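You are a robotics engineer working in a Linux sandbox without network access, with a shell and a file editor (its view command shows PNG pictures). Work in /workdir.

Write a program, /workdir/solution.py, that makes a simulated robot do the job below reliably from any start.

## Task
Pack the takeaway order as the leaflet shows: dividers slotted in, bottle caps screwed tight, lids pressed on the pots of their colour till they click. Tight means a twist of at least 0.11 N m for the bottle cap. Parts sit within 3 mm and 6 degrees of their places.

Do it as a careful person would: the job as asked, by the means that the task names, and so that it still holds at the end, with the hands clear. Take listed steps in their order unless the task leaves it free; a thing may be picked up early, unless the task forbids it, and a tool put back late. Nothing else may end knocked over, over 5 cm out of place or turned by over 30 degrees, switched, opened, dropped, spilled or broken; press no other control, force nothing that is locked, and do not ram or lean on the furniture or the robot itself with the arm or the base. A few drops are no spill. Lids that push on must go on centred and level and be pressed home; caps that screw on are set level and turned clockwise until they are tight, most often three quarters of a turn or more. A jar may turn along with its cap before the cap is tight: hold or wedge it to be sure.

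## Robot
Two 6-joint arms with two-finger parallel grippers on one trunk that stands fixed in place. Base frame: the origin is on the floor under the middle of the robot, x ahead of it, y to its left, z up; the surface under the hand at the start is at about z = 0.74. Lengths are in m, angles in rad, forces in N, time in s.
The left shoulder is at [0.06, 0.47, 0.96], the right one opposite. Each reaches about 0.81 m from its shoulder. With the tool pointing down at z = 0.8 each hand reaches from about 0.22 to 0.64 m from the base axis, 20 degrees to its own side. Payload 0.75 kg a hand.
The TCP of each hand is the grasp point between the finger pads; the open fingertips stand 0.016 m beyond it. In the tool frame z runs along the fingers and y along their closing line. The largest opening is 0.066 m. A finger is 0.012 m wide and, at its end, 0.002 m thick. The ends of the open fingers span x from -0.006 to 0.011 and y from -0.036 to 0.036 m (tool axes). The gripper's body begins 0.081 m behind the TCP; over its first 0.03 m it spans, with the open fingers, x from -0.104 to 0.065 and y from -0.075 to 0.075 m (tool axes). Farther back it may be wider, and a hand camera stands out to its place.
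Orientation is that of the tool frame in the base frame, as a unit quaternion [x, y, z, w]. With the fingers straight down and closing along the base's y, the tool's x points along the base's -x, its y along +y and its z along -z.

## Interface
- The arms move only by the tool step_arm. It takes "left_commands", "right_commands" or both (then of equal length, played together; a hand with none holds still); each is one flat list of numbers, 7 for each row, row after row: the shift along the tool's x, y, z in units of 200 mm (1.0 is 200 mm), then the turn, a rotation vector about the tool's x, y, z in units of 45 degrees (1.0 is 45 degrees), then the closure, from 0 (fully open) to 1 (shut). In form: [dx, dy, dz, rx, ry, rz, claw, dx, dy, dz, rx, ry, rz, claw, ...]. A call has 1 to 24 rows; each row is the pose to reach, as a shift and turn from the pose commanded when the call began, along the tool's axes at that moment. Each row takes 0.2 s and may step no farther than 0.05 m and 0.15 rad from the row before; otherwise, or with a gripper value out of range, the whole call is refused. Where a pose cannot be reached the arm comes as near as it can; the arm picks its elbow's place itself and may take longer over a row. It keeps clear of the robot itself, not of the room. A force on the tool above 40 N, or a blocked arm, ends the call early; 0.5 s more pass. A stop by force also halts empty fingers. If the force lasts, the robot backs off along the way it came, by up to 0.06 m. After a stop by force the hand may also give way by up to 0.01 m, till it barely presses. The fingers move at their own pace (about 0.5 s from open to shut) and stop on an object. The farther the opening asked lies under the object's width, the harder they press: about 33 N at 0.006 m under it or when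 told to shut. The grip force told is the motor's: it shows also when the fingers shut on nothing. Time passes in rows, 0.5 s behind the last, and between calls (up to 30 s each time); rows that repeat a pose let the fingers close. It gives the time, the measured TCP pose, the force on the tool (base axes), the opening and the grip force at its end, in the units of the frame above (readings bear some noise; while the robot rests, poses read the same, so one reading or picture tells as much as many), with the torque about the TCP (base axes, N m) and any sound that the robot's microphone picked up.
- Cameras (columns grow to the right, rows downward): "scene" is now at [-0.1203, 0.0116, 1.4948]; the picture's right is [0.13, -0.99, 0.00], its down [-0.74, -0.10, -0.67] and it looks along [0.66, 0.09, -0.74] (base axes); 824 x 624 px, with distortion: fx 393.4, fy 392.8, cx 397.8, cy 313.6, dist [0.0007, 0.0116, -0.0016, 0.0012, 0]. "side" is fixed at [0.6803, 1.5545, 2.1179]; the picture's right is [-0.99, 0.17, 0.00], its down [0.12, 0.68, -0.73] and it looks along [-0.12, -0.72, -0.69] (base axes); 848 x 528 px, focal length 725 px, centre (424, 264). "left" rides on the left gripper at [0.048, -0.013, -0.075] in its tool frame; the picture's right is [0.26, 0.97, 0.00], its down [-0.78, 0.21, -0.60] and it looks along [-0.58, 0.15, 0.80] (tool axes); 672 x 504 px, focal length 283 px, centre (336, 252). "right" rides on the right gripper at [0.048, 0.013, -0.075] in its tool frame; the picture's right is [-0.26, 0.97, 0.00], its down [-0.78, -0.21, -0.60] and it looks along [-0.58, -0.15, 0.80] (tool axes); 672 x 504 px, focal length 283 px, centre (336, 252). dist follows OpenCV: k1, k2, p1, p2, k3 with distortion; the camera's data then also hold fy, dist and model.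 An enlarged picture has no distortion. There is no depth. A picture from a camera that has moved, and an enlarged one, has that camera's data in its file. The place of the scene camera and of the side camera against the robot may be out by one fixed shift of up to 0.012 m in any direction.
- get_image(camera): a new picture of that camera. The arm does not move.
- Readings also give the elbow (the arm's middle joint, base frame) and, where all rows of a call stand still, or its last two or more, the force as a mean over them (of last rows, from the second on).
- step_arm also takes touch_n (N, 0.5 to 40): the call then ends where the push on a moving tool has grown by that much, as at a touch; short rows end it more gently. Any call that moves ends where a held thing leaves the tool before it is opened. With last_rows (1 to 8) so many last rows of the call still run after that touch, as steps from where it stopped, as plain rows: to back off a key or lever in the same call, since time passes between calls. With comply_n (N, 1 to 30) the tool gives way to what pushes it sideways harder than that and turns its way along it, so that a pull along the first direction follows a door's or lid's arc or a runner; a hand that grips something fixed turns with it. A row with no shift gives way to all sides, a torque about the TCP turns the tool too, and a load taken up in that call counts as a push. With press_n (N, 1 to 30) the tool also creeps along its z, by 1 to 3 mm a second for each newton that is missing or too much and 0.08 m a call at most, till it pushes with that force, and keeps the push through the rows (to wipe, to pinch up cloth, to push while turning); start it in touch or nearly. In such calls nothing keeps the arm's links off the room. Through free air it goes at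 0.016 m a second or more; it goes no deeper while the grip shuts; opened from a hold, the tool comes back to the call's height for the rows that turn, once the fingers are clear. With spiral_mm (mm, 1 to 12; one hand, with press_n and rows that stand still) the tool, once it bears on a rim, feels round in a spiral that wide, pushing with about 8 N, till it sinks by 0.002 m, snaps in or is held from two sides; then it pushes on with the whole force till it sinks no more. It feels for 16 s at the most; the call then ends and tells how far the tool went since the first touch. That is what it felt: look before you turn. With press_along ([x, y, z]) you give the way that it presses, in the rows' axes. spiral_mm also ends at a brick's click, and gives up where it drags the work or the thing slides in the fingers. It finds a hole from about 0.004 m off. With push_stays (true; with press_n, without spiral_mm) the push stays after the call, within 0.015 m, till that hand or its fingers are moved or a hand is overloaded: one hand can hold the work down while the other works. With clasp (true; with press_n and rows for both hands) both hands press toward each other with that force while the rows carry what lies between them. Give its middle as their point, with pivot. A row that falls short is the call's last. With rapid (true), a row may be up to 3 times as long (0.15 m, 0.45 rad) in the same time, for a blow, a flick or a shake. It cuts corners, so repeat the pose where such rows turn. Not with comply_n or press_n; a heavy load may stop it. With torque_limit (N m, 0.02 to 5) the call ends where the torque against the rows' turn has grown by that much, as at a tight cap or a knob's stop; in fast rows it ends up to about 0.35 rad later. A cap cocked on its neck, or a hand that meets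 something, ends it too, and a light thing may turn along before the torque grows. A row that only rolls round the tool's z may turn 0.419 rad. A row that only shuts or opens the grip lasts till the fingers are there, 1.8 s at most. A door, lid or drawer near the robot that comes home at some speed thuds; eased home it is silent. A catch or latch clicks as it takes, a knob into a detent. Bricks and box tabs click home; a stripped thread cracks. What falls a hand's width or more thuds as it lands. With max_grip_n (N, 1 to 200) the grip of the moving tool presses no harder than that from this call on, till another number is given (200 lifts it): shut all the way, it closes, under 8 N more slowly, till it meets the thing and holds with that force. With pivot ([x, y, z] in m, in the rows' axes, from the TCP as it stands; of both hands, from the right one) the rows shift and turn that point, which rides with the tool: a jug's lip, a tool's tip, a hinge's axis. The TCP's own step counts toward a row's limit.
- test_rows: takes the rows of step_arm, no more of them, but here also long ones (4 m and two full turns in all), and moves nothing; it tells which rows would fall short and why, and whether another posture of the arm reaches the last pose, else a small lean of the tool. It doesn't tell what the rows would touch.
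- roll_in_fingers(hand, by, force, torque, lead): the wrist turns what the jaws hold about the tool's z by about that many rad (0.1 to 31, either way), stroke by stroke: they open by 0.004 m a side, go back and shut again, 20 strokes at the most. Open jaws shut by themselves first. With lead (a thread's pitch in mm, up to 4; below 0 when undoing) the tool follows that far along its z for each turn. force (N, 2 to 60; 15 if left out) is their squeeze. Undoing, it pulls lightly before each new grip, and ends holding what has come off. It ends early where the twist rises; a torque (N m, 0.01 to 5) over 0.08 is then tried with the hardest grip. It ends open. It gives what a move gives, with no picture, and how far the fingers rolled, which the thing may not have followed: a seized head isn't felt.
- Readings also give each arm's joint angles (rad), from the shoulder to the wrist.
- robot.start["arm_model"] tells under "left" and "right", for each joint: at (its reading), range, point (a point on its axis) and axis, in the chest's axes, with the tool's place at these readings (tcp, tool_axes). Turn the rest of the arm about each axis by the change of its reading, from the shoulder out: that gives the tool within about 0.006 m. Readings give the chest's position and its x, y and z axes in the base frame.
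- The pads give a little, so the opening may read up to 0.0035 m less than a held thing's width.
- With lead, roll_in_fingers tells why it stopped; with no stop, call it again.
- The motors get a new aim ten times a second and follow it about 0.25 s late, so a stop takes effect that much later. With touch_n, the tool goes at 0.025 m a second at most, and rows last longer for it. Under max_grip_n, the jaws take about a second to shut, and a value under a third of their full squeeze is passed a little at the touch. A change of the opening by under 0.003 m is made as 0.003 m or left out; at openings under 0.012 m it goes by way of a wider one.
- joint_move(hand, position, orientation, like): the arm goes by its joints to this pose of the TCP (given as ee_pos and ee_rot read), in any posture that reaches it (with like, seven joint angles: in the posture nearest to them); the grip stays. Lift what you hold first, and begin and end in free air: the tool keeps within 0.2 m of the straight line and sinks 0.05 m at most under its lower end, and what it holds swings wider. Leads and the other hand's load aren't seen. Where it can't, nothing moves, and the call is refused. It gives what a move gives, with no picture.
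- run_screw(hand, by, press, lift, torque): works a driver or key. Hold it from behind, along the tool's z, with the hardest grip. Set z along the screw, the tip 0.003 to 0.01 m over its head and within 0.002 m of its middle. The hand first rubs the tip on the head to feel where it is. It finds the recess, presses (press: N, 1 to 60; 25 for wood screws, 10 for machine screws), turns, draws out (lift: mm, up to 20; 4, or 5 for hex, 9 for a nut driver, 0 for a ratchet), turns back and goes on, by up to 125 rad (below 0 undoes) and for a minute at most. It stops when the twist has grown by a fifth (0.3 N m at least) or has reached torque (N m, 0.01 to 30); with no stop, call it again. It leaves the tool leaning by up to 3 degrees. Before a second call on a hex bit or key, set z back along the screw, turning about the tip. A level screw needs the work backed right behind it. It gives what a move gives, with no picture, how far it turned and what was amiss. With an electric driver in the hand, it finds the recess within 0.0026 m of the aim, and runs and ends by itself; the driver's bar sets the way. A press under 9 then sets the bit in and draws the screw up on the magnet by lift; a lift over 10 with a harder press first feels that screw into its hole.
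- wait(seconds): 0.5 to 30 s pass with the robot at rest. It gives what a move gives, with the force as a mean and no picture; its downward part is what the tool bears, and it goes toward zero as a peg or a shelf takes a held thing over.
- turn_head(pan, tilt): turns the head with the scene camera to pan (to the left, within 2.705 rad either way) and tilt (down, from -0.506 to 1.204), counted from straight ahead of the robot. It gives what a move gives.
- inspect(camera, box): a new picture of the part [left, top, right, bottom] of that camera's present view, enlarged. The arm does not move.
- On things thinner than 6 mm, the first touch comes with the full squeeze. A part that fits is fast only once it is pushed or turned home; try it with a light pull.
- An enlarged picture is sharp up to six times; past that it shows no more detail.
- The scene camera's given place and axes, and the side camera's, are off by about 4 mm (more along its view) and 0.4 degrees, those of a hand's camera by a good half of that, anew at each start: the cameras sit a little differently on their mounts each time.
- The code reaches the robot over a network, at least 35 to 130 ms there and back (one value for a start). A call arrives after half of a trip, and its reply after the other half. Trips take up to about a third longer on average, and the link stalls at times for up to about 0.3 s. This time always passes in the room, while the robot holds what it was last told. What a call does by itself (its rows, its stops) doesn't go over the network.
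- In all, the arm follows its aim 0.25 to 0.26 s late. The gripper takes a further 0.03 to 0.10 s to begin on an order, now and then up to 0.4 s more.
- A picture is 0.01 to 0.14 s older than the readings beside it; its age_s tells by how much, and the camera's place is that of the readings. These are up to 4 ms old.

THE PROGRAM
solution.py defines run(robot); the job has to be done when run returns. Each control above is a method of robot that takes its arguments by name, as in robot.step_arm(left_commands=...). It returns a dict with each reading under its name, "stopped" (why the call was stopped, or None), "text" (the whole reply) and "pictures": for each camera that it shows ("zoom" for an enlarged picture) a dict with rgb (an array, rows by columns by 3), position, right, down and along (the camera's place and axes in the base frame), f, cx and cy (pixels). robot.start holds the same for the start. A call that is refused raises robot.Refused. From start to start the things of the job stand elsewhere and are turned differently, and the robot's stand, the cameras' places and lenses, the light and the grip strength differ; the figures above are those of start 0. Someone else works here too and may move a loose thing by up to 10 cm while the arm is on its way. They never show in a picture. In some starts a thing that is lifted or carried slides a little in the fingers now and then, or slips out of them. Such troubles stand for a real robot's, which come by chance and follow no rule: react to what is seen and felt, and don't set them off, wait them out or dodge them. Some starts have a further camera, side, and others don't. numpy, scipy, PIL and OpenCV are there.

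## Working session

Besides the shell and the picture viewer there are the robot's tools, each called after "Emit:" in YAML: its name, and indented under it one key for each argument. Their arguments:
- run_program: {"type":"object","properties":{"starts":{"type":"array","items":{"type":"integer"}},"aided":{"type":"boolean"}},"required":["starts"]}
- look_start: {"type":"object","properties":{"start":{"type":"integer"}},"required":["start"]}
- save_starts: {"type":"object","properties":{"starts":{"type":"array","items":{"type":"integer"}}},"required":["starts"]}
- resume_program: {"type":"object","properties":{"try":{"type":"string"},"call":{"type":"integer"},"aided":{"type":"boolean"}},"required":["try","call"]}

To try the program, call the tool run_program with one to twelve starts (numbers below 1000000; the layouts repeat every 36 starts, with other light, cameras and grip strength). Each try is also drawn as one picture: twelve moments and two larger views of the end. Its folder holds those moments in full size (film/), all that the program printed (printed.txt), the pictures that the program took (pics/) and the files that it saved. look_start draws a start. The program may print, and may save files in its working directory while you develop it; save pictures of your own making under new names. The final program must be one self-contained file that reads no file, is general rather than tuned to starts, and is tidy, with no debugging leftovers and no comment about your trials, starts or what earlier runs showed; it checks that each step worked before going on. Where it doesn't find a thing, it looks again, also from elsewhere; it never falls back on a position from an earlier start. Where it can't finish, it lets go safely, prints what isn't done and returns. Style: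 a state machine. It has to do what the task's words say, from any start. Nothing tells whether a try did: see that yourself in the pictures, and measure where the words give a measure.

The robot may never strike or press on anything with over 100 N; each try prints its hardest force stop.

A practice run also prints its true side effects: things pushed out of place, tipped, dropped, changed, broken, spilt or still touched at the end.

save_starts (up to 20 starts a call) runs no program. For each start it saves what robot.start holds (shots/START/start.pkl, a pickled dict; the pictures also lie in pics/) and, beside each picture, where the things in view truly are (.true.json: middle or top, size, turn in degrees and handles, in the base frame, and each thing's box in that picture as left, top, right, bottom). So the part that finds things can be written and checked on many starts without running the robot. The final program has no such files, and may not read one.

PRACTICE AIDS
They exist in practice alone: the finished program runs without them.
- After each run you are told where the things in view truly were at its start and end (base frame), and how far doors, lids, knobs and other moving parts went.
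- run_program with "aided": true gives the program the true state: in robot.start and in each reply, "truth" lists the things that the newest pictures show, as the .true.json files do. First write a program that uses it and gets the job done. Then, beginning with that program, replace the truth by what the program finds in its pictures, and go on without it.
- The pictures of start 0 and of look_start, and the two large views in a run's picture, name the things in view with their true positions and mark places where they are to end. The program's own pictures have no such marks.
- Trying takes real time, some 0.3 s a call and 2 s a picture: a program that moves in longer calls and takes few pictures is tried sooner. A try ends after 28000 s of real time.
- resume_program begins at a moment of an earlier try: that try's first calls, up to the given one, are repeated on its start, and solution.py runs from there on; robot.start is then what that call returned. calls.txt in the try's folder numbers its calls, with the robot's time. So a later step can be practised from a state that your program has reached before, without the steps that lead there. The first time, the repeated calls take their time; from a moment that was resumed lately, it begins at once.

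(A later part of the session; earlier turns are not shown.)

View /tmp/a.png

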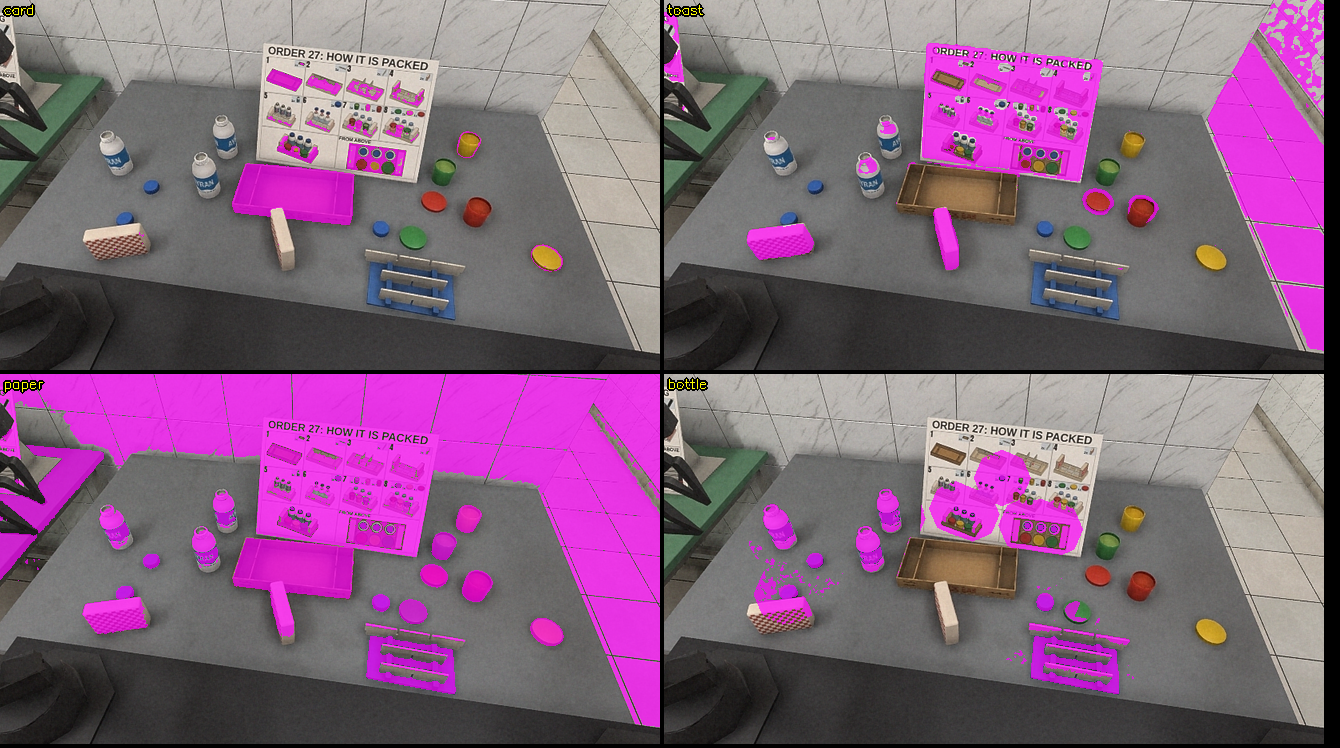

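```bash
cd /workdir && wc -l src/*.py && ls runs | tail -30 && ls dev
```

```text
   150 src/10_geometry.py
   148 src/20_shapes.py
   304 src/30_vision.py
    75 src/40_kinematics.py
   131 src/50_belief.py
   216 src/55_arm.py
   281 src/60_world.py
   169 src/70_planning.py
   315 src/75_order.py
   577 src/80_job.py
  2366 total
019_start9
020_start6
020_start9
021_start0
021_start1
021_start13
021_start7
021_start9
022_start10
022_start11
022_start12
022_start14
022_start15
022_start16
022_start2
022_start3
022_start4
022_start5
022_start6
022_start8
023_start15
023_start16
023_start17
023_start2
023_start3
023_start4
023_start5
023_start6
023_start7
023_start8
base.py
build.sh
calls.py
harness.py
joints.py
kin0.py
lib.py
mont.py
plan.py
rec.py
refind.py
relook.py
resume.py
show.py
slides.py
stats.py
synth.py
track.py
truth.py
vis0.py
x_cal.py
x_cap.py
x_lid.py
x_prof.py
x_run.py
x_sink.py
x_step.py
x_survey.py
```

```bash
cd /workdir && cat src/10_geometry.py src/20_shapes.py
```

```text
"""Packs the takeaway order into its carrier, in the order of the leaflet.

Every part has a small geometric model. The edges of these models are fitted to the pictures, and one Kalman
filter keeps the poses of the parts, the cameras' mounts and the errors of the arms' joints. A planner chooses arm,
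grasp and path. A state machine takes each part through find, pick, carry, set, fasten and check.
"""
import functools
import itertools
from dataclasses import dataclass, replace
from enum import Enum, auto

import cv2
import numpy as np
from numpy.linalg import inv, norm
from scipy.spatial import ConvexHull
from scipy.spatial.transform import Rotation

MM = 1e-3
DEG = np.pi / 180
TABLE = 0.74


# ---------------------------------------------------------------------------------------------------- geometry

def turn(axis, angle):
    """Rotation matrix, or a stack of them, about the x (0), y (1) or z (2) axis."""
    angle = np.asarray(angle, float)
    i, j = (axis + 1) % 3, (axis + 2) % 3
    R = np.zeros(angle.shape + (3, 3))
    R[..., axis, axis] = 1
    R[..., i, i] = R[..., j, j] = np.cos(angle)
    R[..., j, i] = np.sin(angle)
    R[..., i, j] = -np.sin(angle)
    return R


def pose(R=np.eye(3), p=(0, 0, 0)):
    R, p = np.asarray(R, float), np.asarray(p, float)
    M = np.zeros(np.broadcast_shapes(R.shape[:-2], p.shape[:-1]) + (4, 4))
    M[..., :3, :3], M[..., :3, 3], M[..., 3, 3] = R, p, 1
    return M


def shift(x=0.0, y=0.0, z=0.0):
    return pose(p=np.stack(np.broadcast_arrays(x, y, z), -1))


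def upright(p, yaw=0.0):
    return pose(turn(2, yaw), p)


def spin(yaw):
    return pose(turn(2, yaw))


def level(M):
    return upright(M[:3, 3], yaw_of(M))


def yaw_of(M):
    return np.arctan2(M[..., 1, 0] - M[..., 0, 1], M[..., 0, 0] + M[..., 1, 1])


def lean_of(M):
    return np.arccos(np.clip(M[..., 2, 2], -1, 1))


def wrap(angle, period=2 * np.pi):
    return (angle + period / 2) % period - period / 2


def from_twist(x):
    return pose(Rotation.from_rotvec(x[..., 3:]).as_matrix(), x[..., :3])


def to_twist(M):
    return np.concatenate([M[..., :3, 3], Rotation.from_matrix(M[..., :3, :3]).as_rotvec()], -1)


def adjoint(M):
    R = M[:3, :3]
    return np.block([[R, np.cross(M[:3, 3], R.T).T], [np.zeros((3, 3)), R]])


def carry(M, X):
    """Points X moved by the pose M, or by each of a stack of poses."""
    X = np.asarray(X, float)
    if X.ndim == 1:
        return M[..., :3, :3] @ X + M[..., :3, 3]
    return X @ np.swapaxes(M[..., :3, :3], -1, -2) + M[..., None, :3, 3]


def box(xs, ys, zs):
    """Corners of a box whose extents are given in millimetres."""
    return np.array(list(itertools.product(xs, ys, zs))) * MM


def rings(profile, count=24):
    """Points of a body of revolution whose (radius, height) pairs are given in millimetres."""
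    a = np.arange(count) * 2 * np.pi / count
    return np.concatenate([np.c_[r * np.cos(a), r * np.sin(a), np.full(count, z)] for r, z in profile]) * MM


def skin(corners, spacing):
    """Points spread over the surface of the convex hull of some corners."""
    points = []
    for a, b, c in corners[ConvexHull(corners).simplices]:
        n = int(np.ceil(2 * max(norm(a - b), norm(b - c), norm(c - a)) / spacing))
        i, j = np.triu_indices(n + 1)
        points.append((np.outer(i, a) + np.outer(j - i, b) + np.outer(n - j, c)) / n)
    points = np.concatenate(points)
    outermost = np.argsort(-norm(points - corners.mean(0), axis=1))
    points = np.concatenate([corners, points[outermost]])
    return points[np.unique(np.floor(points / spacing), axis=0, return_index=True)[1]]


class Body:
    """A union of convex parts, each kept as the planes that bound it."""

    def __init__(self, *parts):
        self.parts = parts
        planes = [np.unique(ConvexHull(part).equations.round(5), axis=0) for part in parts]
        self.starts = np.cumsum([0] + [len(p) for p in planes[:-1]])
        planes = np.concatenate(planes)
        self.normals, self.offsets = planes[:, :3].T, planes[:, 3]
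        self.corners = np.concatenate(parts)
        self.low, self.high = self.corners.min(0), self.corners.max(0)
        self.middle, self.radius = (self.low + self.high) / 2, norm(self.high - self.low) / 2

    def distance(self, X, far=0.03):
        """A lower bound on the distance of each point, negative inside and at most `far`."""
        result = np.full(X.shape[:-1], far)
        near = np.all((X > self.low - far) & (X < self.high + far), -1)
        if near.any():
            depth = np.maximum.reduceat(X[near] @ self.normals + self.offsets, self.starts, 1)
            result[near] = np.minimum(depth.min(1), far)
        return result

    def hides(self, eye, X, behind=False):
        """Whether the body lies on the line from the eye to each point, or also on its continuation."""
        ray = eye - X
        result = np.zeros(len(X), bool)
        near = norm(np.cross(self.middle - X, ray), axis=1) < self.radius * norm(ray, axis=1)
        if near.any():
            rate = ray[near] @ self.normals + 1e-12
            t = -(X[near] @ self.normals + self.offsets + 0.3 * MM) / rate
            enter = np.maximum.reduceat(np.where(rate < 0, t, -np.inf), self.starts, 1)
            leave = np.minimum.reduceat(np.where(rate > 0, t, np.inf), self.starts, 1)
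            result[near] = ((enter < leave) & (enter < 1) & ((leave > 0) | behind)).any(1)
        return result


# ------------------------------------------------------------------------------------------------------ shapes
# A shape's origin is the middle of its foot, with z up and x along its length. Sizes are in millimetres.
# A visible edge names the colour channel that rises across it, towards its `inward` side.

LIGHT, WARM, BLUE, RED, YELLOW, GREEN, DARK, ANY = range(8)


def line(a, b, inward, channel, spacing=5.0):
    """Edge samples along a straight line, as rows of point, tangent, inward direction and channel."""
    a, b = np.array(a, float), np.array(b, float)
    count = max(2, int(norm(b - a) / spacing))
    t = (np.arange(count)[:, None] + 0.5) / count
    rest = np.r_[(b - a) / norm(b - a), inward, channel]
    return np.c_[(a + t * (b - a)) * MM, np.tile(rest, (count, 1))]


def circle(radius, height, outward, up, channel, count=40):
    """Edge samples round the z axis; the channel rises along the given mix of outward and up."""
    a = np.arange(count) * 2 * np.pi / count
    c, s, one = np.cos(a), np.sin(a), np.ones(count)
    return np.c_[radius * MM * c, radius * MM * s, height * MM * one, -s, c, 0 * one,
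                 outward * c, outward * s, up * one, channel * one]


def rounded_box(length, width, height, radius):
    steps = np.linspace(0, np.pi / 2, 4)
    ball = np.array([[np.cos(a) * np.cos(b), np.sin(a) * np.cos(b), np.sin(b)] for a in steps for b in steps])
    octant = np.unique((np.array([length, width, height]) / 2 - radius + radius * ball).round(6), axis=0)
    corners = np.concatenate([octant * signs for signs in itertools.product((1, -1), repeat=3)])
    return (corners + [0, 0, height / 2]) * MM


@dataclass(eq=False)
class Shape:
    body: Body
    colour: str
    outlines: tuple = ()        # convex point sets, each with (lowest z, highest z, channel) bands of its outline
    edges: np.ndarray = None
    round: bool = False
    probes: np.ndarray = None   # points that show the shape's colour from wherever they are seen
    halo: np.ndarray = None     # points beside it that don't
    vagueness: float = 1.0      # how much less than usual its edges are to be trusted

    def __post_init__(self):
        self.size = self.body.high - self.body.low
        self.skin = skin(self.body.corners, max(10 * MM, self.body.radius / 10))
        if self.probes is None:
            shell = skin(self.body.corners, self.body.radius / 2.2)
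            inwards = self.body.middle - shell
            self.probes = shell + 3.5 * MM * inwards / norm(inwards, axis=1)[:, None]


def whole(channel):
    return ((-1000, 1000, channel),)


def turned_shape(profile, colour, channel, edges=None):
    return Shape(Body(rings(profile)), colour, ((rings(profile, 72), whole(channel)),), edges, True)


def carrier_shape():
    x, y, z, wall, inner = 138, 66.5, 34, 3, 96
    parts, edges = [box((-x, x), (-y, y), (0, FLOOR / MM))], []
    for s in (1, -1):
        parts += [box((-x, x), (s * y, s * (y - wall)), (0, z)), box((s * x, s * (x - wall)), (-y, y), (0, z))]
        edges += [line((-x + 4, s * y, z), (x - 4, s * y, z), (0, -s, 0), WARM, 7),
                  line((-inner + 4, s * (y - wall), z), (inner - 4, s * (y - wall), z), (0, s, 0), WARM, 7),
                  line((s * x, -y + 4, z), (s * x, y - 4, z), (-s, 0, 0), WARM, 6),
                  line((s * (x - wall), -y + 6, z), (s * (x - wall), y - 6, z), (s, 0, 0), WARM, 6)]
        for u in (1, -1):
            parts.append(box((s * inner, s * (inner + wall)), (u * 1.9, u * y), (0, z)))
            edges += [line((s * inner, u * 6, z), (s * inner, u * (y - 6), z), (s, 0, 0), WARM, 6),
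                      line((s * (inner + wall), u * 6, z), (s * (inner + wall), u * (y - 6), z), (-s, 0, 0), WARM, 6)]
    return Shape(Body(*parts), 'card', (), np.concatenate(edges))


def divider_shape(half, foot, top_slots):
    """A plate whose lower part is `foot` long from the middle, with slots from above or else one from below."""
    h, t, slot, step = 38, 1.5, 1.9, 16
    ends = [-half, *np.add.outer(top_slots, [-3.5, 3.5]).ravel(), half]
    edges = []
    for s in (1, -1):
        edges += [line((a + 1, s * t, h), (b - 1, s * t, h), (0, -s, 0), LIGHT, 4) for a, b in zip(ends[::2], ends[1::2])]
        for u in (1, -1):
            edges += [line((u * half, s * t, step + 2), (u * half, s * t, h - 1), (1, 0, 0), ANY, 2.5),
                      line((u * foot, s * t, 4), (u * foot, s * t, step - 1), (1, 0, 0), ANY, 2.5),
                      line((u * 6, s * t, 0), (u * (foot - 4), s * t, 0), (0, 0, 1), ANY, 7)]
            edges += [line((x + u * slot, s * t, 21), (x + u * slot, s * t, 35), (1, 0, 0), ANY, 3.5) for x in top_slots]
            if not top_slots:
                edges.append(line((u * slot, s * t, 3), (u * slot, s * t, 17), (1, 0, 0), ANY, 3.5))
    body = Body(box((-half, half), (-t, t), (step, h)), box((-foot, foot), (-t, t), (0, step + 1)))
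    return Shape(body, 'board', (), np.concatenate(edges))


def bottle_shape():
    belly = [(24, 0.8), (26.4, 2), (27.1, 4.5), (27.1, 78), (26.5, 85), (25, 92), (22.1, 99), (17.2, 106.3)]
    neck = [(15, 108), (15, 119), (14.4, 120)]
    outlines = ((rings(belly, 72), ((-1, 26, LIGHT), (40, 75, BLUE), (79, 105, LIGHT))),
                (rings(neck, 72), ((110, 121, LIGHT),)))
    edges = np.concatenate([circle(27, 76, 0, -1, BLUE, 60), circle(12.1, 120, 1, 0, LIGHT)])
    return Shape(Body(rings([(24, 0)] + belly[2:4] + belly[5:]), rings([(15, 106), (15, 120)])),
                 'bottle', outlines, edges, True)


def toast_shape():
    core = np.concatenate([box((-56, 56), (-10.5, 10.5), (4, 76)), box((-52, 52), (-14.5, 14.5), (4, 76)),
                           box((-52, 52), (-10.5, 10.5), (0, 80))])
    return Shape(Body(core), 'toast', ((rounded_box(111.6, 28.6, 79.2, 4) + [0, 0, 0.6 * MM], whole(WARM)),))


def rack_shape():
    base = box((-85, 85), (-55, 55), (0, 7))
    body = Body(base, box((-50, -40), (-52, 52), (0, 20)), box((40, 50), (-52, 52), (0, 20)))
    return Shape(body, 'rack', ((base, whole(BLUE)),), probes=box(range(-81, 82, 27), range(-51, 52, 17), [5]),
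                 vagueness=3.0)


def leaflet_shape():
    half, foot, top = 208, (0, 5), (150, 266)
    edges = [line((-half, *foot), (half, *foot), (0, 1, 1), LIGHT, 7)]
    edges += [line((s * half, *foot), (s * half, 60, 109), (-s, 0, 0), LIGHT, 5) for s in (1, -1)]
    corners = np.array([(s * half, y, z) for s in (1, -1) for y, z in (foot, top, (195, 0), (0, 0))]) * MM
    across = np.linspace(5 - half, half - 5, 16)
    probes = np.concatenate([box(across, [y], [z]) for y, z in ((4, 12), (20, 40), (40, 75))])
    halo = np.concatenate([box(across, [-8], [0]), box((-half - 8, half + 8), (0, 10, 20, 30), [15])])
    return Shape(Body(corners), 'paper', (), np.concatenate(edges), probes=probes, halo=halo)


FLOOR = 3 * MM
SAUCES = {'red': RED, 'yellow': YELLOW, 'green': GREEN}
SHAPES = {
    'carrier': carrier_shape(),
    'leaflet': leaflet_shape(),
    'rack': rack_shape(),
    'long divider': divider_shape(99, 95.5, (-32.5, 32.5)),
    'short divider': divider_shape(63, 63, ()),
    'toast': toast_shape(),
    'bottle': bottle_shape(),
    'cap': turned_shape([(17.4, 0), (18, 2.3), (18.1, 13), (17.4, 14.6)], 'blue', BLUE),
    **{c + ' pot': turned_shape([(23.3, 0.3), (26.15, 50), (25.7, 51.6)], c, ch) for c, ch in SAUCES.items()},
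    **{c + ' lid': turned_shape([(29.1, 0), (29.4, 8.5), (28.4, 9.9)], c, ch) for c, ch in SAUCES.items()},
}
# Colours against which a shape's edges can't be told.
ALIKE = {'card': ('toast',), 'board': ('toast', 'bottle', 'paper'), 'toast': ('toast', 'paper', 'yellow', 'red'),
         'bottle': ('bottle', 'toast', 'paper', 'board'), 'paper': (), 'rack': (), 'blue': ('blue', 'rack', 'paper'),
         'red': ('red', 'paper'), 'yellow': ('yellow', 'paper'), 'green': ('green', 'paper')}
```

```bash
cd /workdir && cat src/30_vision.py
```

```text
# ------------------------------------------------------------------------------------------------------ vision

class View:
    """A picture, with its colours scaled so that the table is a neutral grey of 128."""

    def __init__(self, picture, grey):
        self.f, self.centre = picture['f'], np.array([picture['cx'], picture['cy']])
        self.size = np.array(picture['rgb'].shape[1::-1])
        self.rgb = cv2.GaussianBlur(picture['rgb'].astype(np.float32), (0, 0), 0.7) * np.float32(128 / grey)
        self.channels = {}

    def project(self, X):
        return self.centre + self.f * X[..., :2] / np.maximum(X[..., 2:], 1e-3)

    def contains(self, pixels, border=3):
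        return np.all((pixels > border) & (pixels < self.size - border), -1)

    def look_up(self, image, X):
        """An image's values where points in the camera's frame show; zero for those out of view."""
        pixels = self.project(X)
        x, y = np.moveaxis(np.clip(pixels, 0, self.size - 1).astype(int), -1, 0)
        return image[y, x] * (self.contains(pixels, 0) & (X[..., 2] > 0.01))

    def channel(self, which):
        if which not in self.channels:
            r, g, b = cv2.split(self.rgb)
            self.channels[which] = {LIGHT: lambda: (r + g + b) / 3, DARK: lambda: (r + g + b) / -3,
                                    WARM: lambda: 1.5 * r - 0.5 * b, BLUE: lambda: b - r,
                                    RED: lambda: r - g - np.abs(g - b), GREEN: lambda: 1.5 * (g - r),
                                    YELLOW: lambda: 1.5 * np.minimum(r, g) - 0.5 * r - b,
                                    ANY: lambda: self.rgb}[which]()
        return self.channels[which]

    def shows(self, colour, scale):
        """Where the picture has a colour; `scale` is roughly how many pixels a metre covers."""
        rgb = cv2.GaussianBlur(self.rgb, (0, 0), 4 * MM * scale) if colour == 'toast' else self.rgb
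        r, g, b = cv2.split(rgb / (rgb.max(2, keepdims=True) + 10))
        light, blue = rgb.max(2), b - r > 0.3
        from_blue = cv2.distanceTransform(np.uint8(~blue), cv2.DIST_L2, 3) / scale
        if colour == 'rack':
            return cv2.distanceTransform(np.uint8(from_blue < 0.022), cv2.DIST_L2, 3) / scale > 0.02
        return {'blue': blue,
                'table': (np.abs(r - g) < 0.05) & (np.abs(g - b) < 0.05) & (light > 90) & (light < 150),
                'bottle': blue | (from_blue < 0.06) & (light > 140) & (np.abs(r - b) < 0.3),
                'red': (r - g > 0.42) & (np.abs(g - b) < 0.22),
                'yellow': (g - b > 0.42) & (r > g),
                'green': (g - r > 0.1) & (g - b > 0.15),
                'board': (light > 140) & (r - b > 0.02) & (r - b < 0.3),
                'card': (r - g > 0.1) & (r - g < 0.5) & (g - b > 0.1) & (g - b < 0.45),
                'toast': ((r - g > 0.06) & (light > 115) | (r - b > 0.05) & (light > 190)) & (r - g < 0.5) & (g - b < 0.14),
                'paper': (light > 165) | (np.maximum(np.abs(r - g), np.abs(g - b)) > 0.15)}[colour]

    def covered(self, bodies, margin):
        """The pixels that some bodies, each with its pose in the camera's frame, take up."""
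        mask = np.zeros(self.size[::-1], np.uint8)
        for body, M in bodies:
            for part in body.parts:
                seen = clip_to_front(carry(M, part))
                if len(seen):
                    outline = cv2.convexHull(np.clip(self.project(seen), -3e4, 3e4).astype(np.int32))
                    cv2.fillConvexPoly(mask, outline, 1)
        return cv2.dilate(mask, np.ones((2 * margin + 1,) * 2, np.uint8)) > 0

    def slopes(self, channel, pixels, normals, reach):
        """Offsets along the normals, and how steeply the channel rises there."""
        s = np.arange(-np.ceil(reach) - 1, np.ceil(reach) + 1.01, 0.5)
        across = normals[:, None, ::-1] * [1, -1]
        spots = pixels[:, None] + s[:, None] * normals[:, None]
        profile = sum(sample(self.channel(channel), spots + k * across) for k in (-1.2, 0, 1.2)) / 3
        slope = profile[:, 2:] - profile[:, :-2]
        return s[1:-1], norm(slope, axis=2) / 1.7 if channel == ANY else slope

    def edge_maps(self, channel, low, high, slack):
        """For each of eight directions, how well an edge shows within `slack` pixels, in a part of the picture."""
        part = self.channel(channel)[low[1]:high[1], low[0]:high[0]]
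        gx, gy = cv2.Sobel(part, -1, 1, 0) / 8, cv2.Sobel(part, -1, 0, 1) / 8
        disc = cv2.getStructuringElement(cv2.MORPH_ELLIPSE, (2 * slack + 1,) * 2)
        maps = []
        for a in np.arange(8) * np.pi / 4:
            c, s = np.float32(np.cos(a)), np.float32(np.sin(a))
            along, across = c * gx + s * gy, s * gx - c * gy
            if channel == ANY:
                along, across = norm(along, axis=2) / 1.7, norm(across, axis=2) / 1.7
            strength = np.clip((along - np.abs(across) - 1.5) / 8, 0, 1)
            maps.append(cv2.blur(cv2.dilate(strength, disc), (slack | 1,) * 2))
        return np.array(maps)


def clip_to_front(X, near=15 * MM):
    """Points that span the part of a convex set that lies in front of a camera."""
    front, back = X[X[:, 2] >= near], X[X[:, 2] < near]
    a, b = front[:, None], back[None]
    cuts = a + (b - a) * (near - a[..., 2:]) / (b[..., 2:] - a[..., 2:])
    return np.concatenate([front, cuts.reshape(-1, 3)])


def sample(image, pixels):
    spots = (pixels - 0.5).astype(np.float32)
    return cv2.remap(image, spots[..., 0], spots[..., 1], cv2.INTER_LINEAR, borderMode=cv2.BORDER_REPLICATE)


def outline_samples(view, M, points, bands):
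    """Edge samples on the outline that a convex set of points has, seen from the camera."""
    seen = carry(M, points)
    if seen[:, 2].min() < 5 * MM:
        return np.zeros((0, 10))
    pixels = view.project(seen)
    order = cv2.convexHull(pixels.astype(np.float32), returnPoints=False)[:, 0]
    order = np.r_[order, order[0]]
    run = np.r_[0, np.cumsum(norm(np.diff(pixels[order], axis=0), axis=1))]
    count = int(np.clip(min(run[-1] / 3, norm(np.diff(points[order], axis=0), axis=1).sum() / (2 * MM)), 24, 130))
    at = (np.arange(count) + 0.5) * run[-1] / count
    k = np.searchsorted(run, at) - 1
    a, b = points[order[k]], points[order[k + 1]]
    X = a + ((at - run[k]) / (run[k + 1] - run[k]))[:, None] * (b - a)
    rows = np.c_[X, (b - a) / norm(b - a, axis=1)[:, None], points.mean(0) - X, np.full(count, -1)]
    for low, high, channel in bands:
        rows[(X[:, 2] >= low * MM) & (X[:, 2] <= high * MM), 9] = channel
    return rows[rows[:, 9] >= 0]


def visible_samples(view, shape, M, screens):
    """The edge samples of a shape that should show in a view, when its pose in the camera's frame is M."""
    rows = [outline_samples(view, M, points, bands) for points, bands in shape.outlines]
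    rows = np.concatenate(rows + ([] if shape.edges is None else [shape.edges]))
    seen = carry(M, rows[:, :3])
    keep = (seen[:, 2] > 20 * MM) & view.contains(view.project(seen))
    keep[keep] = ~shape.body.hides(inv(M)[:3, 3], rows[keep, :3])
    for body, to_body, alike, neighbour in screens:
        if keep.any():
            to_body = to_body if neighbour is None else neighbour @ inv(M)
            keep[keep] = ~body.hides(to_body[:3, 3], carry(to_body, seen[keep]), alike)
    return rows[keep]


class Edges:
    """The edge samples of a rigid group of shapes, each given with its place in the group and its screens."""

    def __init__(self, view, group, M):
        rows = []
        for shape, place, screens in group:
            own = visible_samples(view, shape, M @ place, screens)
            R = place[:3, :3].T
            rows.append(np.c_[carry(place, own[:, :3]), own[:, 3:6] @ R, own[:, 6:9] @ R, own[:, 9]])
        rows = np.concatenate(rows)
        seen = carry(M, rows[:, :3])
        self.points, self.channels, self.pixels = rows[:, :3], rows[:, 9].astype(int), view.project(seen)
        lens = np.zeros((len(rows), 2, 3))
        lens[:, 0, 0] = lens[:, 1, 1] = view.f
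        lens[:, :, 2] = view.centre - self.pixels
        moves = lens @ M[:3, :3] / seen[:, 2, None, None]
        self.flow = np.concatenate([moves, np.cross(self.points[:, None], moves)], 2)
        tangent, inward = (np.einsum('nij,nj->ni', moves, rows[:, k:k + 3]) for k in (3, 6))
        normals = tangent[:, ::-1] * [1, -1] / (norm(tangent, axis=1)[:, None] + 1e-9)
        self.normals = normals * np.where((normals * inward).sum(1) < 0, -1, 1)[:, None]
        self.rates = np.einsum('ni,nij->nj', self.normals, self.flow)

    def __len__(self):
        return len(self.points)

    def spread(self, cov):
        """How many pixels the samples may be off, for a given covariance of the pose."""
        return np.sqrt(np.percentile(np.einsum('nij,jk,nik->n', self.flow, cov, self.flow), 80))

    def dim(self, view):
        """Which samples lie in the dark, where an edge may well not show."""
        sides = self.pixels + np.array([-2, 2])[:, None, None] * self.normals
        return sample(view.channel(LIGHT), sides).max(0) < 70

    def offsets(self, view, reach):
        """How far along its normal each sample finds its edge in the picture; NaN where it finds none."""
        found = np.full(len(self), np.nan)
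        for channel in np.unique(self.channels):
            mine = np.flatnonzero(self.channels == channel)
            s, slope = view.slopes(channel, self.pixels[mine], self.normals[mine], reach)
            before, here, after = slope[:, :-2], slope[:, 1:-1], slope[:, 2:]
            peaks = (here >= before) & (here > after) & (here > 4)
            merit = peaks * np.sqrt(np.clip(here, 0, 40)) * np.exp(-0.7 * (s[1:-1] / reach) ** 2)
            best = np.arange(len(mine)), merit.argmax(1)
            a, b, c = before[best], here[best], after[best]
            fine = s[1:-1][best[1]] + 0.25 * (a - c) / np.minimum(a - 2 * b + c, -1e-6)
            found[mine] = np.where(peaks[best], fine, np.nan)
        return found


@dataclass
class Fit:
    twist: np.ndarray           # from the expected pose to the fitted one
    weight: np.ndarray          # information that the picture holds on the twist
    pull: np.ndarray            # weight times the twist that the picture alone would give
    expected: int               # edge samples that should show
    matched: int                # those of them that do
    surprise: float             # squared Mahalanobis length of the twist
    felt: bool = False          # whether the fingers tell that the thing is there

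    @property
    def share(self):
        return self.matched / max(self.expected, 1)

    @property
    def good(self):
        enough = 0.4 if self.felt and self.matched >= 50 else 0.55
        return self.share > enough and self.matched >= 12 and self.surprise < 30

    @property
    def merit(self):
        return self.matched / (self.expected + 10) - 0.004 * self.surprise

    def beats(self, other):
        return self.good and self.matched >= 30 and self.share > max(0.7, other.share + 0.2)

    def damped(self, floor):
        """Weight and pull, if the fit is trusted no further than the standard deviations of the floor."""
        damping = inv(np.eye(6) + self.weight * floor ** 2)
        return damping @ self.weight, damping @ self.pull

    def evidence(self, floor, cov):
        """The fit's log likelihood under some uncertainty of the expected pose, but for a constant."""
        weight, pull = self.damped(floor)
        spread = np.eye(6) + cov @ weight
        return (pull @ np.linalg.solve(spread, cov @ pull) - np.linalg.slogdet(spread)[1]) / 2


def guess_twists(view, edges, M, cov, rng):
    """A few poses within the uncertainty at which the picture shows many of the shape's edges, and their slack."""
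    spread = edges.spread(cov)
    slack = int(np.clip(spread / 4, 2, 7))
    pick = np.unique(np.linspace(0, len(edges) - 1, 150).astype(int))
    points, channels = edges.points[pick], edges.channels[pick]
    bins = np.round(np.arctan2(*edges.normals[pick].T[::-1]) / (np.pi / 4)).astype(int) % 8
    low = np.maximum(edges.pixels.min(0) - 4 * spread - 12, 0).astype(int)
    high = np.minimum(edges.pixels.max(0) + 4 * spread + 12, view.size).astype(int)
    maps = {c: view.edge_maps(c, low, high, slack) for c in np.unique(channels)}
    root, precision = np.linalg.cholesky(cov), inv(cov)

    def rate(twists):
        pixels = view.project(carry(M @ from_twist(twists), points))
        inside = np.all((pixels >= low) & (pixels < high), -1)
        x, y = np.moveaxis(np.clip(pixels - low, 0, high - low - 1).astype(int), -1, 0)
        total = sum((m[bins[channels == c], y[:, channels == c], x[:, channels == c]] * inside[:, channels == c]).sum(1)
                    for c, m in maps.items())
        return total / len(pick) - 0.004 * np.einsum('ni,ij,nj->n', twists, precision, twists)

    twists = 1.3 * rng.standard_normal((int(np.clip(12 * spread ** 2, 200, 2500)), 6)) @ root.T
    for scale in (0.3, 0.12):
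        best = twists[np.argsort(-rate(twists))[:25]]
        twists = np.r_[best, np.repeat(best, 16, 0) + scale * rng.standard_normal((400, 6)) @ root.T]
    guesses = []
    for twist in twists[np.argsort(-rate(twists))]:
        if all(np.abs(edges.rates @ (twist - other)).mean() > slack for other in guesses):
            guesses.append(twist)
        if len(guesses) == 3:
            break
    return guesses, slack


def refine(view, group, M, cov, twist, reach):
    """Robust least squares on the edges, with an unknown common bias of the edges as a seventh value."""
    prior = np.zeros((7, 7))
    prior[:6, :6], prior[6, 6] = inv(cov), 1 / 0.3 ** 2
    reaches = [r for r in (reach, reach / 2) if r > 2.2] + [2.0, 1.5]
    for reach in reaches:
        edges = Edges(view, group, M @ from_twist(twist))
        offsets = edges.offsets(view, reach)
        ok = np.isfinite(offsets)
        if ok.sum() < 8:
            return Fit(twist, np.zeros((6, 6)), np.zeros(6), len(edges), 0, 0.0)
        J, offsets = np.c_[edges.rates, edges.channels != ANY][ok], offsets[ok]
        step = np.zeros(7)
        for scale in np.array([0.8, 0.5, 0.35, 0.3]) * reach:
            w = min(1, 50 / ok.sum()) / (0.3 * reach) ** 2 / (1 + ((offsets - J @ step) / scale) ** 2) ** 2
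            H, g = J.T * w @ J, J.T * w @ offsets
            step = np.linalg.solve(H + prior, g - prior[:, :6] @ twist)
        start, twist = twist, to_twist(from_twist(twist) @ from_twist(step[:6]))
    share = H[:6, 6] / (H[6, 6] + prior[6, 6])
    weight = H[:6, :6] - np.outer(share, H[6, :6])
    ok[ok] = np.abs(offsets - J @ step) < 0.9
    return Fit(twist, weight, g[:6] - share * g[6] + weight @ start, int(len(edges) - 0.6 * (edges.dim(view) & ~ok).sum()),
               int(ok.sum()), twist @ prior[:6, :6] @ twist)


def fit_group(view, group, M, cov, rng):
    """Fits a group near its expected pose M in the camera's frame. None if too little of it should show."""
    edges = Edges(view, group, M)
    if len(edges) < 16:
        return None
    if len(group) == 1 and group[0][0].round:
        cov = cov * np.outer(*[[1, 1, 1, 1, 1, 0]] * 2)
    cov = cov + np.diag([0.1 * MM] * 3 + [0.05 * DEG] * 3) ** 2
    spread = edges.spread(cov)
    fits = [refine(view, group, M, cov, np.zeros(6), min(1 + 1.5 * spread, 8))]
    if spread > 1.2 and fits[0].share < (0.8 if spread < 6 else 0.92):
        guesses, slack = guess_twists(view, edges, M, cov, rng)
        fits += [refine(view, group, M, cov, guess, 1.5 * slack + 1) for guess in guesses]
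    return max(fits, key=lambda fit: fit.merit)


def colour_match(view, probes, halo, poses, verdict):
    """For poses in the camera's frame, the shares of a shape's probes that speak for and against it."""
    votes = view.look_up(verdict, carry(poses, probes))
    spills = 0 if halo is None else (view.look_up(verdict, carry(poses, halo)) > 0).mean(-1)
    return (votes > 0).mean(-1), (votes < 0).mean(-1) + spills
```

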